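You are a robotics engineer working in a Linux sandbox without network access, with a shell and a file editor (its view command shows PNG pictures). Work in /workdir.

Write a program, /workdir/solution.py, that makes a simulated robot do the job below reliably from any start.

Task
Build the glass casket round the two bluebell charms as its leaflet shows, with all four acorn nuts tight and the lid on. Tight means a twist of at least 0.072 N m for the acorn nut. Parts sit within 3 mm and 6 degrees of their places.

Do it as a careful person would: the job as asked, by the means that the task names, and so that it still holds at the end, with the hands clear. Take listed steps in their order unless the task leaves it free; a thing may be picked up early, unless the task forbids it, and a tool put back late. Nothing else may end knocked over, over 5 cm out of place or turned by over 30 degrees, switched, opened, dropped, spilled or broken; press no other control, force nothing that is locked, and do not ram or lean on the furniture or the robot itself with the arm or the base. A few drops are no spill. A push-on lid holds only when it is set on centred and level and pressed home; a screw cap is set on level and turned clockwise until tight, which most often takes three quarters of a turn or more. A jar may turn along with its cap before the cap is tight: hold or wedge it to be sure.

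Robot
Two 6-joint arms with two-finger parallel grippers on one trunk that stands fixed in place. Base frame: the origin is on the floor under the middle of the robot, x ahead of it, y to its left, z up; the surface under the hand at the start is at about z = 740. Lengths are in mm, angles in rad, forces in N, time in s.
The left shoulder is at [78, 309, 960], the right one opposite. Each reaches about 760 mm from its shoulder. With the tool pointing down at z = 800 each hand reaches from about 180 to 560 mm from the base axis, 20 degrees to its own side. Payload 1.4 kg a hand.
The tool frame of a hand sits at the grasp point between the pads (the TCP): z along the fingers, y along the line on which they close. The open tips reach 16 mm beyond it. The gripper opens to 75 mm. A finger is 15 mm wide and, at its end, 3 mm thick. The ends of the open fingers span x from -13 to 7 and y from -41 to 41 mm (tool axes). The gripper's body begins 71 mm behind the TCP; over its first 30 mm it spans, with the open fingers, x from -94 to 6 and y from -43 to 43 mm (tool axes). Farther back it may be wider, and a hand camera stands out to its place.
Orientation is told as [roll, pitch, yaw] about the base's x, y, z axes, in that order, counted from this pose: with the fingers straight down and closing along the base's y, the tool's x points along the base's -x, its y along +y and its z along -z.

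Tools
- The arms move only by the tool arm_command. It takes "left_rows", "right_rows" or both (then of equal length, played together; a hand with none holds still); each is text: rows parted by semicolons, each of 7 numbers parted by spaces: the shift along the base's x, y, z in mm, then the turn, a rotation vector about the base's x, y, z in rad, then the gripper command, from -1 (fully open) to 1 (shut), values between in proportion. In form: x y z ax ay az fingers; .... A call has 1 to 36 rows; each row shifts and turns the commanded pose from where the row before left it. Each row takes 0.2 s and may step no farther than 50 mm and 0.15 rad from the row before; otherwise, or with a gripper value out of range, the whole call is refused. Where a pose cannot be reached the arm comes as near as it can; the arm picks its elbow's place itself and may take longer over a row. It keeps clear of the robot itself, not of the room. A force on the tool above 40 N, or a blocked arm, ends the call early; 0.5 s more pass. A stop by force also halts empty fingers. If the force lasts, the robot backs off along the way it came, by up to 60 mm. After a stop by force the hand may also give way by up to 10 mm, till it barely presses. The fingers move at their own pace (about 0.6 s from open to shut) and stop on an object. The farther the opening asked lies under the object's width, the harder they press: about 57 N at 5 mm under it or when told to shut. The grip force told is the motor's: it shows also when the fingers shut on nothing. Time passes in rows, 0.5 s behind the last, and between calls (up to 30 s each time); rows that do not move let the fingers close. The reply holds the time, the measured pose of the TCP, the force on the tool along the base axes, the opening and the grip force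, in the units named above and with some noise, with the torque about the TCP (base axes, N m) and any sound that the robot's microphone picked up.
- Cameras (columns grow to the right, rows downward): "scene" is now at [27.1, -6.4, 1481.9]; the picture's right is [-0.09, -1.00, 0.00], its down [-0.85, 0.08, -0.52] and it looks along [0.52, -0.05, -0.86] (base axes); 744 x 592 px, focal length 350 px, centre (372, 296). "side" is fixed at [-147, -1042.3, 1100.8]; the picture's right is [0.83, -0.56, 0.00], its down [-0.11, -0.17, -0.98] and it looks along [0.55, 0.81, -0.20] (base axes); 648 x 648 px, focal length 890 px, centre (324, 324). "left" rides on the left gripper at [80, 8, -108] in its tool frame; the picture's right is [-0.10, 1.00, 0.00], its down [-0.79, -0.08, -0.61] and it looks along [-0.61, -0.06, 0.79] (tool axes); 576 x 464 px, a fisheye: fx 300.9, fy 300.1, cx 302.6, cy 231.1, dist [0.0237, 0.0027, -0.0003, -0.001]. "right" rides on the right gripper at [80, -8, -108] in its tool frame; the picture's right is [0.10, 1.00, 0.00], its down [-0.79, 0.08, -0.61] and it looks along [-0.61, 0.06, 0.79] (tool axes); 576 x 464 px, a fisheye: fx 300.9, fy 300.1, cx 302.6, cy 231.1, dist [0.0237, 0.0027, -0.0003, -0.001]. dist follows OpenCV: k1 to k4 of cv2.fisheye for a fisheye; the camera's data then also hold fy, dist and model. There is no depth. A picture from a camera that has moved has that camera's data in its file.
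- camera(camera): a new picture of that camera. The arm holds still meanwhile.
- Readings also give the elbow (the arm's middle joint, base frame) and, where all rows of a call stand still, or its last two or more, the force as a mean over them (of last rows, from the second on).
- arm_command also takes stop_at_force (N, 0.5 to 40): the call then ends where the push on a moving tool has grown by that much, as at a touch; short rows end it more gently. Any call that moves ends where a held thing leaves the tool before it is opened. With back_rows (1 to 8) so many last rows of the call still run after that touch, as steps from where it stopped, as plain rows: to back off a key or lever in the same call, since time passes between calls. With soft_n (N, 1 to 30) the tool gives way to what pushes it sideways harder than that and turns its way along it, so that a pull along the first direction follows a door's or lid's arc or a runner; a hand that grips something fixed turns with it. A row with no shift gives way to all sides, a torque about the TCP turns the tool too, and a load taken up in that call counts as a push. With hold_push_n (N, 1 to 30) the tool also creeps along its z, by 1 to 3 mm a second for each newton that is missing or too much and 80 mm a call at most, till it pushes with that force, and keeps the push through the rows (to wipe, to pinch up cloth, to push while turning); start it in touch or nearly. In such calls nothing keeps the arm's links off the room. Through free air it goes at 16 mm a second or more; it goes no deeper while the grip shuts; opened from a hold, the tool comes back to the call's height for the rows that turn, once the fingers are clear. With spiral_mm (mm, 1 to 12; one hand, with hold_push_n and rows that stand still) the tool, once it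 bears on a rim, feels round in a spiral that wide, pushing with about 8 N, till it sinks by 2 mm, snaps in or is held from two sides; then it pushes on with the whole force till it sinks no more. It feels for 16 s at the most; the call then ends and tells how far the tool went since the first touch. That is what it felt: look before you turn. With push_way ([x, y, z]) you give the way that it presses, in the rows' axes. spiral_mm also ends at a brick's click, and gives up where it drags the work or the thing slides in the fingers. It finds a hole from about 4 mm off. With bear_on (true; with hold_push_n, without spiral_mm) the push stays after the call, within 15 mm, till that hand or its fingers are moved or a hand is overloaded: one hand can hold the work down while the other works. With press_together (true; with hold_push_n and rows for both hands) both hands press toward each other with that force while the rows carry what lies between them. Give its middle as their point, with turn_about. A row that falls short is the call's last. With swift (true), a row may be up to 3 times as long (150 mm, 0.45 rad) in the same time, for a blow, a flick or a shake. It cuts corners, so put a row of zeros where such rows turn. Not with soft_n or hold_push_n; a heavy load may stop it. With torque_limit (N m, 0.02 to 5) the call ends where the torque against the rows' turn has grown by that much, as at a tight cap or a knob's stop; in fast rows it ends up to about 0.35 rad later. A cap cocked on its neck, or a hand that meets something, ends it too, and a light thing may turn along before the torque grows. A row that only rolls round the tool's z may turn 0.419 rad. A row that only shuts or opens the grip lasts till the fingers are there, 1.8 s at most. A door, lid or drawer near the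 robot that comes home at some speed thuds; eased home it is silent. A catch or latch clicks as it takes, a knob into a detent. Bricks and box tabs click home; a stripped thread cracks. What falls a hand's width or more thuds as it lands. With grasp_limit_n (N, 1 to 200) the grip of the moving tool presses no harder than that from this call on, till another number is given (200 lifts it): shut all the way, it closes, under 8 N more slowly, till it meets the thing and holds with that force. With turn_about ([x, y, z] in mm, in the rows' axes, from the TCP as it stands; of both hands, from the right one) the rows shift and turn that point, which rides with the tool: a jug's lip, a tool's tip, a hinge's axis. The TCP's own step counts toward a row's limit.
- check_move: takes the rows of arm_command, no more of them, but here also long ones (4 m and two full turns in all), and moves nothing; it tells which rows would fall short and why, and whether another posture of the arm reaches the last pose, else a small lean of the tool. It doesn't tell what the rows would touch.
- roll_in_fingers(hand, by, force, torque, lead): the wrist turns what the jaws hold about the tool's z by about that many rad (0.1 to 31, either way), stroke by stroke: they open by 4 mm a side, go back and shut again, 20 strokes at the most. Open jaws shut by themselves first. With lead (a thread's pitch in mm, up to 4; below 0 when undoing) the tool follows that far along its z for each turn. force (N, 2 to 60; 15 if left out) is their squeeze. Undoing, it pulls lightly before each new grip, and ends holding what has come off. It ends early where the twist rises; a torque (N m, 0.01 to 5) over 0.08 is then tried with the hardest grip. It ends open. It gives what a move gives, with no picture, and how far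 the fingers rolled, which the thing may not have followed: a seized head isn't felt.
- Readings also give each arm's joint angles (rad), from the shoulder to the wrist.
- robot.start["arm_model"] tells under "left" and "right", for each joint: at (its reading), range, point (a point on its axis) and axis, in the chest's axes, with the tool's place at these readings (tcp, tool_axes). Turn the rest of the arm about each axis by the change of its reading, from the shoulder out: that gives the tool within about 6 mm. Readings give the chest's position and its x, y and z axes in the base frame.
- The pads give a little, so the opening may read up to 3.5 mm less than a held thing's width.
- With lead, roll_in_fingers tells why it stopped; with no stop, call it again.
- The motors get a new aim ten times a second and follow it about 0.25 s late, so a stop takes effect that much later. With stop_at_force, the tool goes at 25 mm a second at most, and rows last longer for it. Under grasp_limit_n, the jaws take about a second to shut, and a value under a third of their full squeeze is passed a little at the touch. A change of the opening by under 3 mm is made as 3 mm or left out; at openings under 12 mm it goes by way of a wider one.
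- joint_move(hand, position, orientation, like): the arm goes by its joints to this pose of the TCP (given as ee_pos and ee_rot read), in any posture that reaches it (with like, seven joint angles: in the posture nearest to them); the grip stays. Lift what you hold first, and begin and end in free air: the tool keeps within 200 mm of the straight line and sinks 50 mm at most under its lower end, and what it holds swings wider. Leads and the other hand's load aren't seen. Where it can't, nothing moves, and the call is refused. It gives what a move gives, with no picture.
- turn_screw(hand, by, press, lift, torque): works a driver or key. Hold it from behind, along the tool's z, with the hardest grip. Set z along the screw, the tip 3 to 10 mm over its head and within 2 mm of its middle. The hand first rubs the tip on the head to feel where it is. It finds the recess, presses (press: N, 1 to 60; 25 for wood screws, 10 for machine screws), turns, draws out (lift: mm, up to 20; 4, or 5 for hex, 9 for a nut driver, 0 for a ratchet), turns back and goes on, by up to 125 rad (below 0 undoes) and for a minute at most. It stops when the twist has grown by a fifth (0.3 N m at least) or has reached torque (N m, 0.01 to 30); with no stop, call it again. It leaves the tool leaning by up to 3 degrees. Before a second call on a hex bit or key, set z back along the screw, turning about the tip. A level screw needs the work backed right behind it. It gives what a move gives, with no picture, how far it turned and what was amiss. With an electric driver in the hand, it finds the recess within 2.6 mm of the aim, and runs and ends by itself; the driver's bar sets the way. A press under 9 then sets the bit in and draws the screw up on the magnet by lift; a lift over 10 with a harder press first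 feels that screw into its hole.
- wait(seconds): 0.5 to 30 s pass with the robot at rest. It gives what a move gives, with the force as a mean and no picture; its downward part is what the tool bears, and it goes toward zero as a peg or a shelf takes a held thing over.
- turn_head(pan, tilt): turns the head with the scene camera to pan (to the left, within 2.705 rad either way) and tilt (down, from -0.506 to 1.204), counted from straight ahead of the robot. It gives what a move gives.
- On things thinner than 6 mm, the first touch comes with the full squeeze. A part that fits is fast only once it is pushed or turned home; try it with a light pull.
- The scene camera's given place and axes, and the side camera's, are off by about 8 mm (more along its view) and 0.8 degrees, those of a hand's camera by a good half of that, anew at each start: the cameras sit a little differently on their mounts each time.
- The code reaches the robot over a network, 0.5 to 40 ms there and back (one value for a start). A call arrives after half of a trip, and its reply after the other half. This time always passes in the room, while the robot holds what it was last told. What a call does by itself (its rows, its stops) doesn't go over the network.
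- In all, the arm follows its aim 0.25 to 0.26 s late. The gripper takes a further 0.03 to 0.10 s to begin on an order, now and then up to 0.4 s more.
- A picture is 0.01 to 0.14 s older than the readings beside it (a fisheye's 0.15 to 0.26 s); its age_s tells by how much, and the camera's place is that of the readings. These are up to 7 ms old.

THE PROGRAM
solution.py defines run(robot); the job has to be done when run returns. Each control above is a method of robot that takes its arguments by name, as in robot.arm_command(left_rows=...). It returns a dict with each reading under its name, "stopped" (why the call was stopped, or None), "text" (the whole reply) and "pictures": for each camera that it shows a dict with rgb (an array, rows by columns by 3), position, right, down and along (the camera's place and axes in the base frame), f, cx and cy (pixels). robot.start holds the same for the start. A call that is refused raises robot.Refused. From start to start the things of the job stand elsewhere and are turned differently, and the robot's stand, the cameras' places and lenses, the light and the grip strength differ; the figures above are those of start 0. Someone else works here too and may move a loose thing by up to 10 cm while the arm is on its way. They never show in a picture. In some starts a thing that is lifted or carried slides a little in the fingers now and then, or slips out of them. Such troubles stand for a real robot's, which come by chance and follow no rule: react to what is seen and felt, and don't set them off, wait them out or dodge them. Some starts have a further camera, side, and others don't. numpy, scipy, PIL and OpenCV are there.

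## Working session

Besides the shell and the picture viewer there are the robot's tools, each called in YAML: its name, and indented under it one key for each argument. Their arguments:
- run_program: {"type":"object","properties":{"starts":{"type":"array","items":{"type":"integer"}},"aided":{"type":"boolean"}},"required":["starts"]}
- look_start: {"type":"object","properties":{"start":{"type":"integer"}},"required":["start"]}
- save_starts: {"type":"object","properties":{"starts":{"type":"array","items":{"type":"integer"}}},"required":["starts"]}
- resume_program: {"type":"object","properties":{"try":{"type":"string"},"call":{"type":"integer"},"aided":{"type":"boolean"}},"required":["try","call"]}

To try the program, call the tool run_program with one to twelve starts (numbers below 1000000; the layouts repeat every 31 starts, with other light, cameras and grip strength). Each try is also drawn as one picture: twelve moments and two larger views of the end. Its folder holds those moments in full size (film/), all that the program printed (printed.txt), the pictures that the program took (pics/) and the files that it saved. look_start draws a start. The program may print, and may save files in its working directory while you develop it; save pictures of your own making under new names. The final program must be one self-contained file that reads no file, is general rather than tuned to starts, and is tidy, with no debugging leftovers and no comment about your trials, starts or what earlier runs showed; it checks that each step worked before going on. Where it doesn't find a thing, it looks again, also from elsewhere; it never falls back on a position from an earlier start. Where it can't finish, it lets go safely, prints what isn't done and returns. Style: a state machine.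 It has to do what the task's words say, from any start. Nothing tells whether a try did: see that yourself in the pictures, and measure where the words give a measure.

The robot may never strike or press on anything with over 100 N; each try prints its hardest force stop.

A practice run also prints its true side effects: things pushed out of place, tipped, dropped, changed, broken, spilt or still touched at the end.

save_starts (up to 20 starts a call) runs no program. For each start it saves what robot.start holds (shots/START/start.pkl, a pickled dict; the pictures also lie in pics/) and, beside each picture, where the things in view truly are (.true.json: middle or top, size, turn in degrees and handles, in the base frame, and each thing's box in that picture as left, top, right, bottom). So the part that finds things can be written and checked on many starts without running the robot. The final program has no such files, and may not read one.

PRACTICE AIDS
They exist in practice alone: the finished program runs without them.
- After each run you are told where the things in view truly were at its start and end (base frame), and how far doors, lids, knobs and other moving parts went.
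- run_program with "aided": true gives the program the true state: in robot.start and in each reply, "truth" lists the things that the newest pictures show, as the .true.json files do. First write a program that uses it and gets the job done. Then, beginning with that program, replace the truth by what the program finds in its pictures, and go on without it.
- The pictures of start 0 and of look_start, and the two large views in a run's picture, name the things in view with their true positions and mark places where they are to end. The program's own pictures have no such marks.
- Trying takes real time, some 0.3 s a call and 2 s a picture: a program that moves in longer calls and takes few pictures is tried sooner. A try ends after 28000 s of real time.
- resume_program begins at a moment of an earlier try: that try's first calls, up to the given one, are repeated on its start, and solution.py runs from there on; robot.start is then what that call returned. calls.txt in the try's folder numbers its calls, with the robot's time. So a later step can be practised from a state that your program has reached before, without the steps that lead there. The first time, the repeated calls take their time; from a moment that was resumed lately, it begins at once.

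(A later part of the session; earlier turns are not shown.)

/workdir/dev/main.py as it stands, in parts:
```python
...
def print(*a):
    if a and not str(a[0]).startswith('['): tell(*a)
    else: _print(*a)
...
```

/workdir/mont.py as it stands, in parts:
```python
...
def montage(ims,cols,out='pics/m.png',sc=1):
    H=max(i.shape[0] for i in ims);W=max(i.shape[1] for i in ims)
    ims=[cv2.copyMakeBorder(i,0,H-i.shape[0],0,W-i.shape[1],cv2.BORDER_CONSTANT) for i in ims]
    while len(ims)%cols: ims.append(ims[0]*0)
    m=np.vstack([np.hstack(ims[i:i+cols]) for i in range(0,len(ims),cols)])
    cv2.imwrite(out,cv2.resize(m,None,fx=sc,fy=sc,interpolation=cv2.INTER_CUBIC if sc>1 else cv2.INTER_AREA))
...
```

```bash
cd /workdir && cat src/g_handling.py
```

```text
# ---------------------------------------------------------------- ways to hold the parts

TIP_CORNERS = np.array([(6.7, 0, 16.8), (-4.2, 0, 16.2)])
TILTS = np.arange(-35, 46, 5) * DEG
QUARTERS = np.arange(4) * np.pi / 2
HALVES = QUARTERS[::2]
COVERS = ("rim", "lid")


class Grip:
    """The tool's pose on a thing, with the width between the pads and the opening to come in with.

    The fingertips go no lower than `floor`; at 0, they feel for what the thing lies on.
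    """

    def __init__(self, point, yaw, tilt, depth, floor, width, opening, force, cost=0.0, lean=0.0):
        T = hand_pose((0, 0, 0), yaw, tilt, lean)
        T[:3, 3] = point - T[:3, :3] @ (1, 0, 16.5 - depth)
        T[2, 3] += max(floor - apply(T, TIP_CORNERS)[:, 2].min(), 0)
        self.pose, self.tilt, self.width, self.opening, self.force, self.cost = T, tilt, width, opening, force, cost
        self.feels = apply(T, TIP_CORNERS)[:, 2].min() < 0.01 and floor == 0


def grips(thing):
    if thing.kind == "base":
        return [Grip((x, y, 47), yaw, tilt, 12, 0, 12, 34, 60, abs(tilt) * 10)
                for x, y in STUDS for yaw in QUARTERS for tilt in TILTS]
    if thing.kind == "cushion":
        return [Grip((0, 0, 6), yaw, tilt, 4, 2, 58, 75, 35, abs(tilt - 0.1) * 10) for yaw in HALVES for tilt in TILTS]
    if thing.kind == "charm":
        across = [Grip((0, 0, 3), yaw + turn, tilt, 4.5, 0, 34, 46, 25, abs(tilt) * 10 + abs(turn) * 2)
                  for yaw in HALVES for turn in np.arange(-45, 46, 15) * DEG for tilt in TILTS]
        # From the disc's far side to the tip of the bail.
        along = [Grip(rz(turn) @ (15 * np.cos(turn) - 6, -15 * np.sin(turn), 3), yaw + turn + np.pi / 2, tilt, 4.5, 0, 34, 66, 25,
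                      abs(tilt) * 10 + 8 + abs(turn) * 15) for yaw in HALVES for turn in np.arange(-15, 16, 5) * DEG for tilt in TILTS]
        return across + along
    if thing.kind == "lid":
        return [Grip((0, 0, 21), yaw, tilt, 7, 12, 14, 34, 40, abs(tilt) * 10 + 6 * abs(np.cos(yaw)))
                for yaw in np.arange(12) * np.pi / 6 for tilt in TILTS]
    if thing.kind == "rim":
        bars = [(x, y, 0) for x in (-15, 0, 15) for y in (37.5, -37.5)]
        bars += [(x, y, np.pi / 2) for x in (57.5, -57.5) for y in (-15, 0, 15)]
        floor = -4 if thing.place[2] > TABLE + 8 else 0
        return [Grip((x, y, 2), along + yaw, tilt, 5, floor, 13, 24, 60, abs(tilt) * 8 + np.hypot(x, y) / 15 - 2.5)
                for x, y, along in bars for yaw in HALVES for tilt in TILTS]
    if thing.kind == "nut":
        return upright_nut_grips(TILTS) if stands(thing) else LYING_NUT_GRIPS
    return [Grip((0, 0, PANE_HEIGHT - 7), yaw, tilt, 8, 0, 3, 20, 50, abs(tilt) * 10) for yaw in HALVES for tilt in TILTS]


def seating_grips(thing):
    """The grips from which the camera sees well enough how a part goes to its seat."""
    choices = [grip for grip in grips(thing) if thing.kind != "charm" or abs(grip.tilt) < 21 * DEG and grip.opening < 50]
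    for grip in choices if thing.kind in COVERS else ():
        grip.cost += max(grip.tilt / DEG - 20, 0)
    return choices


def rail_grips(lean=0.0):
    """Grips on the rack's rails. One that leans must be light, or it would tip the rack."""
    return [Grip((0, (k - 1.5) * PANE_PITCH, 15), yaw, tilt, 4, 10, 15.8, 30, 8 if lean else 40, abs(tilt) * 10, lean)
            for k in range(4) for yaw in HALVES for tilt in TILTS]


def casket_grips():
    """Grips on the middle of a bar of the seated rim, to slide the casket by."""
    bars = [(0, y, 0) for y in (37.5, -37.5)] + [(x, 0, np.pi / 2) for x in (57.5, -57.5)]
    return [Grip((x, y, POST_TOP + 2), along + yaw, tilt, 4, 0, 13, 24, 40, abs(tilt) * 10)
            for x, y, along in bars for yaw in HALVES for tilt in TILTS if abs(tilt) < (0.2 if x else 0.45)]


def rake_grips(rim):
    """Grips near the end of one of the rim's bars, with the fingers pointing along it. A short bar needs a deeper one."""
    tilts, deep = np.arange(35, 56, 4) * DEG, -4 if rim.place[2] > TABLE + 8 else -1.5
    return [Grip((-39.5 * s, y, 2.7), (1 - s) * np.pi / 2, tilt, 0, -1.5, 13, 24, 60)
            for s in (1, -1) for y in (37.5, -37.5) for tilt in tilts] + [
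            Grip((x, -19 * s, 2.7), s * np.pi / 2, tilt, 3.5, deep, 13, 24, 60, 15)
            for s in (1, -1) for x in (57.5, -57.5) for tilt in tilts]


def upright_nut_grips(tilts):
    return [Grip((0, 0, 4), yaw, tilt, 5.5, 0, 12.8, 26, 30, abs(tilt) * 10)
            for yaw in np.arange(24) * np.pi / 12 for tilt in tilts]


def lying_nut_grip(yaw, skew, tilt, aside=0.0):
    """A grip across a lying nut. `pointing` tells how far the fingers lean toward its flat end."""
    width = 12.8 * np.cos(skew) + 16 * abs(np.sin(skew))
    grip = Grip(rz(yaw + skew) @ (aside, 0, 6.4), yaw + skew, tilt, 7, 0, 12.8, width + 14, 30, abs(tilt) * 4 + abs(skew) * 15 + abs(aside))
    grip.pointing = -tilt * np.cos(yaw) * (skew == aside == 0)
    if skew == aside == 0:
        grip.pose[0, 3] -= apply(grip.pose, TIP_CORNERS)[:, 0].min() + NUT_MIDDLE - 0.6 if grip.pointing > 0.2 else 2
    grip.pose = inv(lying((0, 0), 0, 0)) @ grip.pose
    return grip


LYING_NUT_GRIPS = [lying_nut_grip(*way) for way in itertools.product(HALVES, np.arange(-80, 81, 20) * DEG, TILTS)]
LYING_NUT_GRIPS += [lying_nut_grip(*way) for way in itertools.product(HALVES, np.arange(-80, 91, 10) * DEG, TILTS[1::3], (-3, 3))]
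UPRIGHTING_GRIPS = [grip for grip in LYING_NUT_GRIPS if grip.pointing > 0.4]


def edge_grips(nut):
    """Shallow grips on a nut that lies against a board or between two, with the fingertips on the boards."""
    choices = [copy.copy(grip) for grip in grips(nut)]
    for grip in choices:
        grip.pose = inv(nut.pose) @ shift(z=BOARD) @ nut.pose @ grip.pose
    return choices


class Plan:
    def __init__(self, arm, grip, target, cost):
        self.arm, self.grip, self.target, self.cost = arm, grip, target, cost


def reach_cost(arm, T, lift=15):
    """How near the arm is to the end of its reach at a pose, and that much above it."""
    spare = arm.spare(T)
    if spare >= 8:
        spare = min(spare, arm.spare(shift(z=lift) @ T))
    return np.inf if spare < 8 or arm.distance(T[:3, 3]) < 130 else max(45 - spare, 0) ** 2 / 150


def seating_cost(arm, T):
    return 2 * reach_cost(arm, T, 60)


def failure_cost(arm, grip, thing):
    return 6 * sum(other is arm and norm(between(failed.pose, grip.pose)[3:]) < 0.22 for other, failed in thing.failures) ** 2


def room_cost(arm, T, gap, thing, ignore=()):
    """How tight it is for the hand to come down to a pose."""
    points = placed(arm.side, T, hand_points(gap))
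    if thing.kind in ("charm", "nut"):
        points[:, 2] = np.maximum(points[:, 2], points[:, 2].min() + 5)
    ignore = [thing, *thing.parts, *ignore]
    room = min(arm.scene.clearance(points + (0, 0, z), ignore, table=False) for z in (0, 12, 30))
    room = min(room, apply(T, BULK_POINTS)[:, 2].min() - TABLE - 5)
    return np.inf if room < 0.5 else max(7 - room, 0) ** 2 / 4


def approach_cost(arm, grip, thing, ignore=()):
    """How tight it is for the hand to get at a thing, and whether something hides a small one from its camera."""
    T = thing.pose @ grip.pose
    cost = room_cost(arm, T, grip.opening, thing, ignore)
    if thing.kind in SMALL and cost < np.inf:
        line = np.linspace(apply(shift(z=28) @ T, arm.mount[:3, 3]), thing.middle, 25)[:-3]
        cost += 12 * (arm.scene.clearance(line, [thing, *ignore], table=False) < 3)
    return cost


def pick_cost(rig, thing, ignore=(), choices=None):
    """How hard it is to pick a thing up, at best."""
    picks = [(grip.cost + reach_cost(arm, thing.pose @ grip.pose), arm, grip) for arm in rig.arms for grip in choices or grips(thing)]
    least = np.inf
    for cost, arm, grip in sorted(picks, key=lambda pick: pick[0]):
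        if cost < least:
            least = min(least, cost + approach_cost(arm, grip, thing, ignore))
    return least


def plan(rig, thing, targets, choices=None, arms=None, end_cost=reach_cost):
    """The best arm and grip to bring a thing to one of the targets (pose, cost), or None."""
    chosen, least, picks = None, np.inf, []
    for arm, grip in itertools.product(arms or rig.arms, grips(thing) if choices is None else choices):
        picks.append((grip.cost + failure_cost(arm, grip, thing) + reach_cost(arm, thing.pose @ grip.pose), arm, grip))
    for cost, arm, grip in sorted(picks, key=lambda pick: pick[0]):
        if cost >= least:
            break
        cost += approach_cost(arm, grip, thing)
        if cost >= least:
            continue
        ends = [(cost + extra + end_cost(arm, target @ grip.pose), target)
                for target, extra in (targets(grip) if callable(targets) else targets) if cost + extra < least]
        for total, target in sorted(ends, key=lambda end: end[0])[:60]:
            if total >= least:
                break
            total += room_cost(arm, target @ grip.pose, grip.width + 6, thing)
            if total < least:
                chosen, least = Plan(arm, grip, target, total), total
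    return chosen


def endings(rig, thing, targets, choices, count=30):
    """The best ways to hold a thing at the targets: (cost, arm, grip)."""
    ways = sorted(((grip.cost + extra + seating_cost(arm, target @ grip.pose), arm, grip, target)
                   for arm, grip, (target, extra) in itertools.product(rig.arms, choices, targets)), key=lambda way: way[0])
    found = []
    for cost, arm, grip, target in ways:
        if cost == np.inf or len(found) == count:
            break
        cost += room_cost(arm, target @ grip.pose, grip.width + 6, thing)
        if cost < np.inf:
            found.append((cost, arm, grip))
    return found


def onward_cost(ways, T):
    return min((cost + reach_cost(arm, T @ grip.pose) for cost, arm, grip in ways), default=np.inf)


# ---------------------------------------------------------------- picking up and setting down

def above(arm, T, height):
    return arm.within_reach(shift(z=height) @ T, 8)


def grasp(arm, thing, grip):
    """Comes down on a thing from just above, and shuts the hand on it."""
    goal, touches = thing.pose @ grip.pose, grip.feels and (thing.kind == "nut" or slant(thing.pose) < 3 * DEG)
    if arm.glide(shift(z=4) @ goal, hold=1):
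        raise Trouble("the hand met something over the " + thing.kind)
    if touches:
        arm.settle(shift(z=2.5) @ goal, (1.2, 1.2, 2.5), 1.0 * DEG, 4)
        high = press_down(arm, goal, 0, beyond=6)
        say('   touch', high, dif(goal, arm.pose))
        if high > {"nut": 6.5, "charm": 5}.get(thing.kind, 3.5):
            thing.hemmed_in = True
            raise Trouble("the fingers came down on or beside the " + thing.kind)
    else:
        arm.settle(goal, (1.5, 1.5, 1.0), 1.0 * DEG, 5)
        arm.relax()
    gap = arm.shut(grip.force)
    if not max(grip.width - 5, 1) < gap < grip.opening - 6:
        release(arm, grip.opening)
        raise Lost(thing, "was missed by the fingers")
    hold = inv(arm.pose) @ shift(z=(arm.pose[2, 3] - goal[2, 3]) * touches) @ thing.pose
    hold[1, 3] -= apply(hold, grip.pose[:3, 3])[1]
    arm.held, arm.hold, arm.least_gap, thing.anchor = thing, hold, 0.55 * gap, None


def release(arm, opening, rise=45):
    arm.held = None
    arm.open_to(opening)
    arm.rise(rise, 15)


def press_down(arm, goal, press=3.0, beyond=8.0, follow=True):
    """Lowers the hand until it bears on something or is beyond the goal. Tells how far above the goal it ends."""
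    if arm.pose[2, 3] - goal[2, 3] > 9:
        arm.glide(shift(z=4) @ goal, pace=6, hold=1)
    heights = [np.inf, arm.pose[2, 3]]
    for _ in range(14 + int(press / 2)):
        move = (goal[:3, 3] - arm.pose[:3, 3]) * (follow and arm.push < 4)
        stopped = arm.nudge((*np.clip(move[:2], -0.7, 0.7), -2.5), hold=1)
        heights.append(arm.pose[2, 3])
        bears = (arm.push > 7.5 + press or arm.force[2] > 13 + 1.5 * press) and heights[-3] - heights[-1] < 1.6
        if stopped or bears or heights[-1] < goal[2, 3] - beyond:
            break
    return heights[-1] - goal[2, 3]


def wiggle(arm, radius):
    """Works the hand round in a small spiral and back to its middle, keeping its push."""
    u = np.arange(1, 25) / 24
    size, angle = radius * np.minimum(np.sqrt(u / 0.7), (1 - u) / 0.3), 8 * np.pi * u
    arm.send([moved(arm.aim, np.array([r * np.cos(a), r * np.sin(a), 0, 0, 0, r / 300 * np.sin(2.3 * a)]))
              for r, a in zip(size, angle)], hold=1)
```

```bash
cd /workdir && for r in 249 253 273; do ls runs/067_start$r/pics | grep png | tail -22 | tr '\n' ' '; echo; done; cat mont.py; sed -n 20,200p lib.py | grep -n "^def "; tail -c 1500 runs/067_start273/calls.txt
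```

```text
852_left.png 855_left.png 863_left.png 876_left.png 887_left.png 897_left.png 907_left.png 923_left.png 926_left.png 928_left.png 944_left.png 948_right.png 950_right.png 952_right.png 962_scene.png 964_left.png 966_left.png 969_right.png 979_right.png 981_right.png 986_right.png 990_right.png 
517_right.png 519_right.png 522_right.png 524_right.png 526_right.png 529_right.png 532_right.png 534_right.png 536_right.png 538_right.png 541_right.png 543_right.png 545_right.png 547_right.png 551_right.png 553_right.png 555_right.png 557_right.png 560_right.png 562_right.png 564_right.png 566_right.png 
810_right.png 823_right.png 833_right.png 844_right.png 855_right.png 864_right.png 874_right.png 876_right.png 878_right.png 895_right.png 897_right.png 899_right.png 908_right.png 912_right.png 925_right.png 930_right.png 941_right.png 944_right.png 959_right.png 969_right.png 979_right.png 990_right.png 
import sys,pickle,cv2,numpy as np
def montage(ims,cols,out='pics/m.png',sc=1):
    H=max(i.shape[0] for i in ims);W=max(i.shape[1] for i in ims)
    ims=[cv2.copyMakeBorder(i,0,H-i.shape[0],0,W-i.shape[1],cv2.BORDER_CONSTANT) for i in ims]
    while len(ims)%cols: ims.append(ims[0]*0)
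    m=np.vstack([np.hstack(ims[i:i+cols]) for i in range(0,len(ims),cols)])
    cv2.imwrite(out,cv2.resize(m,None,fx=sc,fy=sc,interpolation=cv2.INTER_CUBIC if sc>1 else cv2.INTER_AREA))
if __name__=='__main__':
    L=pickle.load(open(sys.argv[1]+'/log.pkl','rb'));ims=[]
    for i,(tag,r,c) in enumerate(L):
        if any(tag.endswith(t) for t in sys.argv[2].split(',')):
            for k,p in r['pictures'].items():
                im=np.ascontiguousarray(p['rgb'][...,::-1]);cv2.putText(im,str(i),(5,20),0,.6,(0,255,0),2);ims.append(im)
    montage(ims,int(sys.argv[3]) if len(sys.argv)>3 else 3)
1:def bgr(v): return np.ascontiguousarray(v.rgb[...,::-1])
2:def sheet(run,idx,cols=3,sc=1):
7:def picfile(run,i):
13:def oldview(run,i):
20:def zoom(v,box,s,gain=1.3):
24:def dots(a,uv,box,s,col,r=1):
26:def draw(v,shape,T,s=None,box=None,gain=1.3,W=750):
31:def moves(run,lo=0,hi=1e9):
37:def load(path):
42:def plot(sc,extra=(),s=1.0,pts=()):
52:def world(v):
58:def heldthing(v,sc): return min(sc.things,key=lambda t:norm((v.tool@v.e['hold'])[:3,3]-t.place))
59:def isheld(v,sc):
62:def upgrade(w):
71:def load(path):
73:def upgrade_arms(w):
81 2080.8 s arm_command
1182 2081.7 s arm_command
1183 2082.6 s arm_command
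1184 2083.5 s arm_command
1185 2084.4 s arm_command
1186 2087.2 s arm_command
1187 2090.3 s arm_command
1188 2090.3 s camera
1189 2092.7 s arm_command
1190 2093.6 s arm_command
1191 2094.5 s arm_command
1192 2095.4 s arm_command
1193 2096.4 s arm_command
1194 2099.1 s arm_command
1195 2103.0 s arm_command
1196 2103.0 s camera
1197 2105.4 s arm_command
1198 2106.4 s arm_command
1199 2107.3 s arm_command
1200 2108.2 s arm_command
1201 2109.1 s arm_command
1202 2111.8 s arm_command
1203 2115.1 s arm_command
1204 2115.1 s camera
1205 2116.8 s arm_command
1206 2117.7 s arm_command
1207 2118.6 s arm_command
1208 2119.5 s arm_command
1209 2120.4 s arm_command
1210 2121.3 s arm_command
1211 2124.1 s arm_command
1212 2128.4 s arm_command
1213 2128.4 s camera
1214 2130.9 s arm_command
1215 2132.8 s arm_command
1216 2133.8 s arm_command
1217 2134.7 s arm_command
1218 2135.6 s arm_command
1219 2138.3 s arm_command
1220 2140.1 s joint_move
1221 2142.2 s arm_command
1222 2142.2 s camera
1223 2144.7 s arm_command
1224 2145.6 s arm_command
1225 2146.6 s arm_command
1226 2147.5 s arm_command
1227 2148.4 s arm_command
1228 2151.1 s arm_command
1229 2155.5 s arm_command
1230 2155.5 s camera
1231 2158.1 s arm_command
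1232 2159.0 s arm_command
1233 2160.0 s arm_command
1234 2160.9 s arm_command
1235 2161.8 s arm_command
1236 2164.5 s arm_command
1237 2164.5 s check_move
1238 2166.1 s arm_command
1239 2170.6 s arm_command
```

```bash
cd /workdir && sed -n '140,232p;259,330p' src/h_worker.py; cat > last.py <<'EOF'
import sys,glob,cv2,os
from mont import montage
run,out=sys.argv[1],sys.argv[2]
fs=sorted(glob.glob(f'runs/{run}/pics/*.png'),key=lambda f:int(os.path.basename(f).split('_')[0]))
sel=[fs[int(k)] for k in sys.argv[3].split(',')]
ims=[]
for f in sel:
    im=cv2.imread(f);im=cv2.resize(im,(576,464));cv2.putText(im,os.path.basename(f),(5,20),0,.6,(0,255,0),2);ims.append(im)
montage(ims,3,out)
print([os.path.basename(f)[:-4] for f in fs[-40:]])
EOF
python3 last.py 067_start273 pics/a.png -14,-11,-8,-5,-2,-1; python3 last.py 067_start249 pics/b.png -14,-11,-8,-5,-2,-1; python3 last.py 067_start253 pics/c.png 0,-20,-11,-8,-4,-1
```

```text
        if thing.kind != "nut" or stands(thing):
            thing.put(flat(*thing.place[:2], target[2, 3] if thing.kind == "rim" else TABLE, heading(thing.pose)))
        thing.studied = False

    def look_again(self, arm, thing):
        """Finds a large part that the hand has just let go of."""
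        arm.send([], hold=1)
        view = arm.look()
        if not sight(self, view, thing, 25) and not sight(self, view, thing, within=60, turn=0.5):
            raise Lost(thing)

    def shift_to(self, thing, chosen):
        if chosen is None:
            raise Trouble("no way to move the " + thing.kind)
        self.set_down(self.fetch(thing, chosen), chosen.target)

    def peek(self, arm, hover):
        """Finds the casket from beside a pose in which the held part would hide it."""
        aside = [arm.within_reach(shift(*side * unit(hover[:2, 1]), rise) @ hover) for rise in (15, 45) for side in (90, -90)]
        for T in sorted(aside, key=lambda T: 1000 * (arm.spare(T) < 8 or arm.room(T) < 12) + 10 * T[2, 3] + arm.distance(T[:3, 3]))[:2]:
            arm.travel(T)
            view = arm.look()
            self.check_hold(arm, view)
            if sight(self, view, self.base, 12, 0.25) or sight(self, view, self.base, within=110, turn=0.8):
                return
        raise Lost(self.base)

    def line_up(self, arm, seat, height, within, holder=None):
        """Brings the held part to that height over its seat in the casket, by looks. Gives the hand's pose at the seat."""
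        holder, hides, clear = holder or self.base, arm.held.kind in COVERS, STUD_TOP + 3 - seat[2, 3]
        hover = max(height + 16, clear + 3)

        def goal(z):
            return shift(z=z) @ holder.pose @ seat @ inv(arm.hold)

        if hides:
            self.peek(arm, goal(hover))
        arm.travel(above(arm, goal(0), hover))
        for k in range(6):
            view = arm.look()
            self.check_hold(arm, view)
            if k == 0 and arm.held.kind in PANES:
                say('   offset', pane_offset(view, arm.held))
                arm.hold = arm.hold @ shift(pane_offset(view, arm.held))
            if not sight(self, view, holder, 5 if k or hides else 12, 0.25) and not hides:
                raise Lost(holder)
            miss = between(arm.pose @ arm.hold, goal(height) @ arm.hold)
            say('   miss', miss[:3], miss[3:] / DEG)
            if k and norm(miss[:2]) < within * (0.9 + 0.1 * k) and abs(miss[5]) < within / 60 and abs(miss[2]) < 2.5:
                break
            if arm.spare(goal(0)) < 2:
                raise Trouble("the %s cannot be seated as it is held" % arm.held.kind)
            if k == 0:
                if height < clear - 3:
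                    arm.settle(goal(clear + 1), (within, within, 2.5), 0.8 * DEG, 5)
                arm.glide(goal(height + 1), pace=6, hold=1)
                arm.relax()
            arm.settle(goal(height), (0.6 * within, 0.6 * within, 1.5), within / 90, 8)
            if arm.push > 10 and arm.pose[2, 3] > goal(height + 2)[2, 3]:
                # It bears on something, so it hangs lower in the fingers than it seemed to.
                height = arm.pose[2, 3] - goal(0)[2, 3] + 3
                say('   bears', height)
                arm.rise(5, 4)
            arm.send([], hold=1)
        holder.anchor = None
        return goal(0)

    def insert(self, arm, seat, entry, within, press=3.0, holder=None):
        """Slides the held part to its seat. `entry` is how far above it the part begins to go in."""
        for attempt in range(3):
            goal = self.line_up(arm, seat, entry + 3 + 3 * attempt, within, holder)
            inside = shift(z=entry - (3 if entry < 20 else 6.5)) @ goal
            short = press_down(arm, inside, 1, beyond=1)
            say('   entry', short, dif(inside, arm.pose))
            for radius in (3.5, 5.0):
                if short > 0.5:
                    wiggle(arm, radius)
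                    short = press_down(arm, inside, 2, beyond=1, follow=False)
                    say('   wiggle', short, dif(inside, arm.pose))
            if short <= 0.5:
                short = press_down(arm, goal, press)
                say('   end', short, dif(goal, arm.pose))
                if short < np.clip(entry / 3.5, 2, 4) and not self.beside_slot(arm, seat, goal, holder or self.base):
                    return arm.relax(9)
            arm.rise(entry + 14 + goal[2, 3] - arm.pose[2, 3], 6)
        raise Trouble("the %s does not go to its seat" % arm.held.kind)

    def beside_slot(self, arm, seat, goal, holder):
        """Whether a pane has slid down beside its slot. The hand may also be off because the holder has given way."""
        if arm.held.kind not in PANES or norm((arm.pose - goal)[:2, 3]) < 3:
            return False
        sight(self, arm.look(), holder, 12, 0.25)
        say('   beside', dif(holder.pose @ seat, arm.pose @ arm.hold))
    def let_go(self, arm):
        """Lowers what the hand holds until it bears on something, and opens the hand."""
        drop = next((z for z in range(0, 300, 2) if arm.room(shift(z=-z) @ arm.pose) < 0), 0)
        press_down(arm, shift(z=-drop) @ arm.pose, 0)
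        release(arm, arm.plan.grip.opening, 60)

    def put_back(self, arm):
        """Returns the held part to where it can lie."""
        thing = arm.held
        if thing.kind in PANES:
            rack = self.scene.one("rack")
            self.insert(arm, thing.groove, 12, 0.9, 1, rack)
            release(arm, 14)
            rack.parts[thing] = thing.groove
        elif arm.sliding:
            release(arm, arm.plan.grip.opening, 60)
        elif thing is self.base or thing.kind == "rim" and rests("rim", arm.origin):
            self.set_down(arm, arm.origin)
        else:
            poses = [T for T, _ in self.resting_poses(thing) if reach_cost(arm, T @ inv(arm.hold)) < 5 and arm.room(T @ inv(arm.hold), table=False) > 5]
            if not poses:
                raise Trouble("no place to put the %s down" % thing.kind)
            self.set_down(arm, poses[0])

    def spots(self, thing, count=24, arms=None, yaw=0.0):
        """Poses at free places on the table that lie well for the arms, with what speaks against each."""
        casket = self.site or self.base
        free = np.minimum(self.scene.free_around(GRID, [thing]), casket.distance(np.c_[GRID, np.full(len(GRID), TABLE + 4)]) - 25)
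        if thing.kind in SMALL:
            free -= RADIUS[thing.kind]
        else:
            footprint = apply(flat(0, 0, 0, yaw), patch(*thing.solids[:, 1, :2].max(0), 0, 16))[:, :2]
            cells = (GRID[:, None] + footprint - GRID[0]) / GRID_PITCH
            chart = free.reshape(-1, int(np.ptp(GRID[:, 1]) / GRID_PITCH) + 1)
            free = np.minimum(free, map_coordinates(chart, cells.T, order=1).min(0) - 4)
        near = np.min([norm(GRID - shoulder(arm.side)[:2], axis=1) for arm in arms or self.arms], axis=0)
        far = np.max([norm(GRID - shoulder(arm.side)[:2], axis=1) for arm in self.arms], axis=0)
        cost = (np.maximum(near - 380, 0) + np.maximum(260 - near, 0)) / 25 + np.maximum(far - 400, 0) / 150
        cost += np.maximum(20 - free, 0) / 5 + np.maximum(70 - self.scene.inside(GRID), 0) / 12 * (thing.kind == "nut")
        cost[free < 0] = np.inf
        found = []
        for _ in range(count):
            i = cost.argmin()
            if cost[i] < np.inf:
                found.append((flat(*GRID[i], TABLE, yaw), cost[i]))
                cost[norm(GRID - GRID[i], axis=1) < 30] = np.inf
        return found

    def resting_poses(self, thing, ways=None, arms=None):
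        """Other poses on the table, with their costs; with `ways`, those from which one of these leads on."""
        yaws = np.arange(12) * np.pi / 6
        if thing.kind not in SMALL:
            poses = [(T @ pose(rz(turn)), cost) for yaw in yaws[:6] + heading(self.scene.one("rim board").pose)
                     for T, cost in self.spots(thing, 16, arms, yaw) for turn in HALVES]
        elif thing.kind == "nut" and not stands(thing):
            poses = [(lying(T[:2, 3], yaw, TABLE), cost) for T, cost in self.spots(thing, arms=arms) for yaw in yaws]
        else:
            poses = [(T @ pose(rz(yaw)), cost) for T, cost in self.spots(thing, arms=arms) for yaw in yaws]
        poses = [(T, cost + (0 if ways is None else onward_cost(ways, T)) + 10 * (norm(T[:3, 3] - thing.place) < 25)) for T, cost in poses]
        return sorted((entry for entry in poses if entry[1] < np.inf), key=lambda entry: entry[1])

    def put_aside(self, thing):
        if thing.kind in SMALL and not thing.studied:
            self.study(thing)
        self.shift_to(thing, plan(self, thing, self.resting_poses(thing)))

    def plan_for(self, thing, seats):
        """A plan that takes a part to one of its seats in the casket, if need be after laying it down elsewhere."""
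        targets = [(self.base.pose @ seat, 0) for seat in seats]
        for k in range(4):
            if thing.kind in SMALL and not thing.studied and self.carrier(thing) is None:
                self.study(thing)
['969_right', '979_right', '990_right', '1000_right', '1011_right', '1023_right', '1031_right', '1033_right', '1035_right', '1055_left', '1057_left', '1059_left', '1077_left', '1080_left', '1082_left', '1090_left', '1093_left', '1106_left', '1113_left', '1116_left', '1131_left', '1141_left', '1153_left', '1164_left', '1175_left', '1185_left', '1197_left', '1206_right', '1208_right', '1210_right', '1218_right', '1227_right', '1236_right', '1245_right', '1253_right', '1262_right', '1270_right', '1279_right', '1288_right', '1296_right']
['1343_left', '1352_left', '1373_left', '1375_left', '1377_left', '1396_left', '1398_left', '1400_left', '1409_left', '1412_left', '1419_left', '1428_left', '1431_left', '1447_left', '1457_left', '1467_left', '1477_left', '1488_left', '1499_left', '1510_left', '1521_right', '1523_right', '1525_right', '1527_right', '1529_right', '1532_right', '1535_right', '1537_right', '1539_right', '1541_right', '1543_right', '1545_right', '1547_right', '1549_right', '1551_right', '1554_right', '1556_right', '1558_right', '1560_right', '1562_right']
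['404_right', '416_right', '424_right', '438_left', '440_left', '443_left', '452_left', '455_left', '473_left', '480_left', '484_left', '486_left', '488_left', '492_right', '499_right', '503_right', '511_right', '515_right', '517_right', '519_right', '522_right', '524_right', '526_right', '529_right', '532_right', '534_right', '536_right', '538_right', '541_right', '543_right', '545_right', '547_right', '551_right', '553_right', '555_right', '557_right', '560_right', '562_right', '564_right', '566_right']
```

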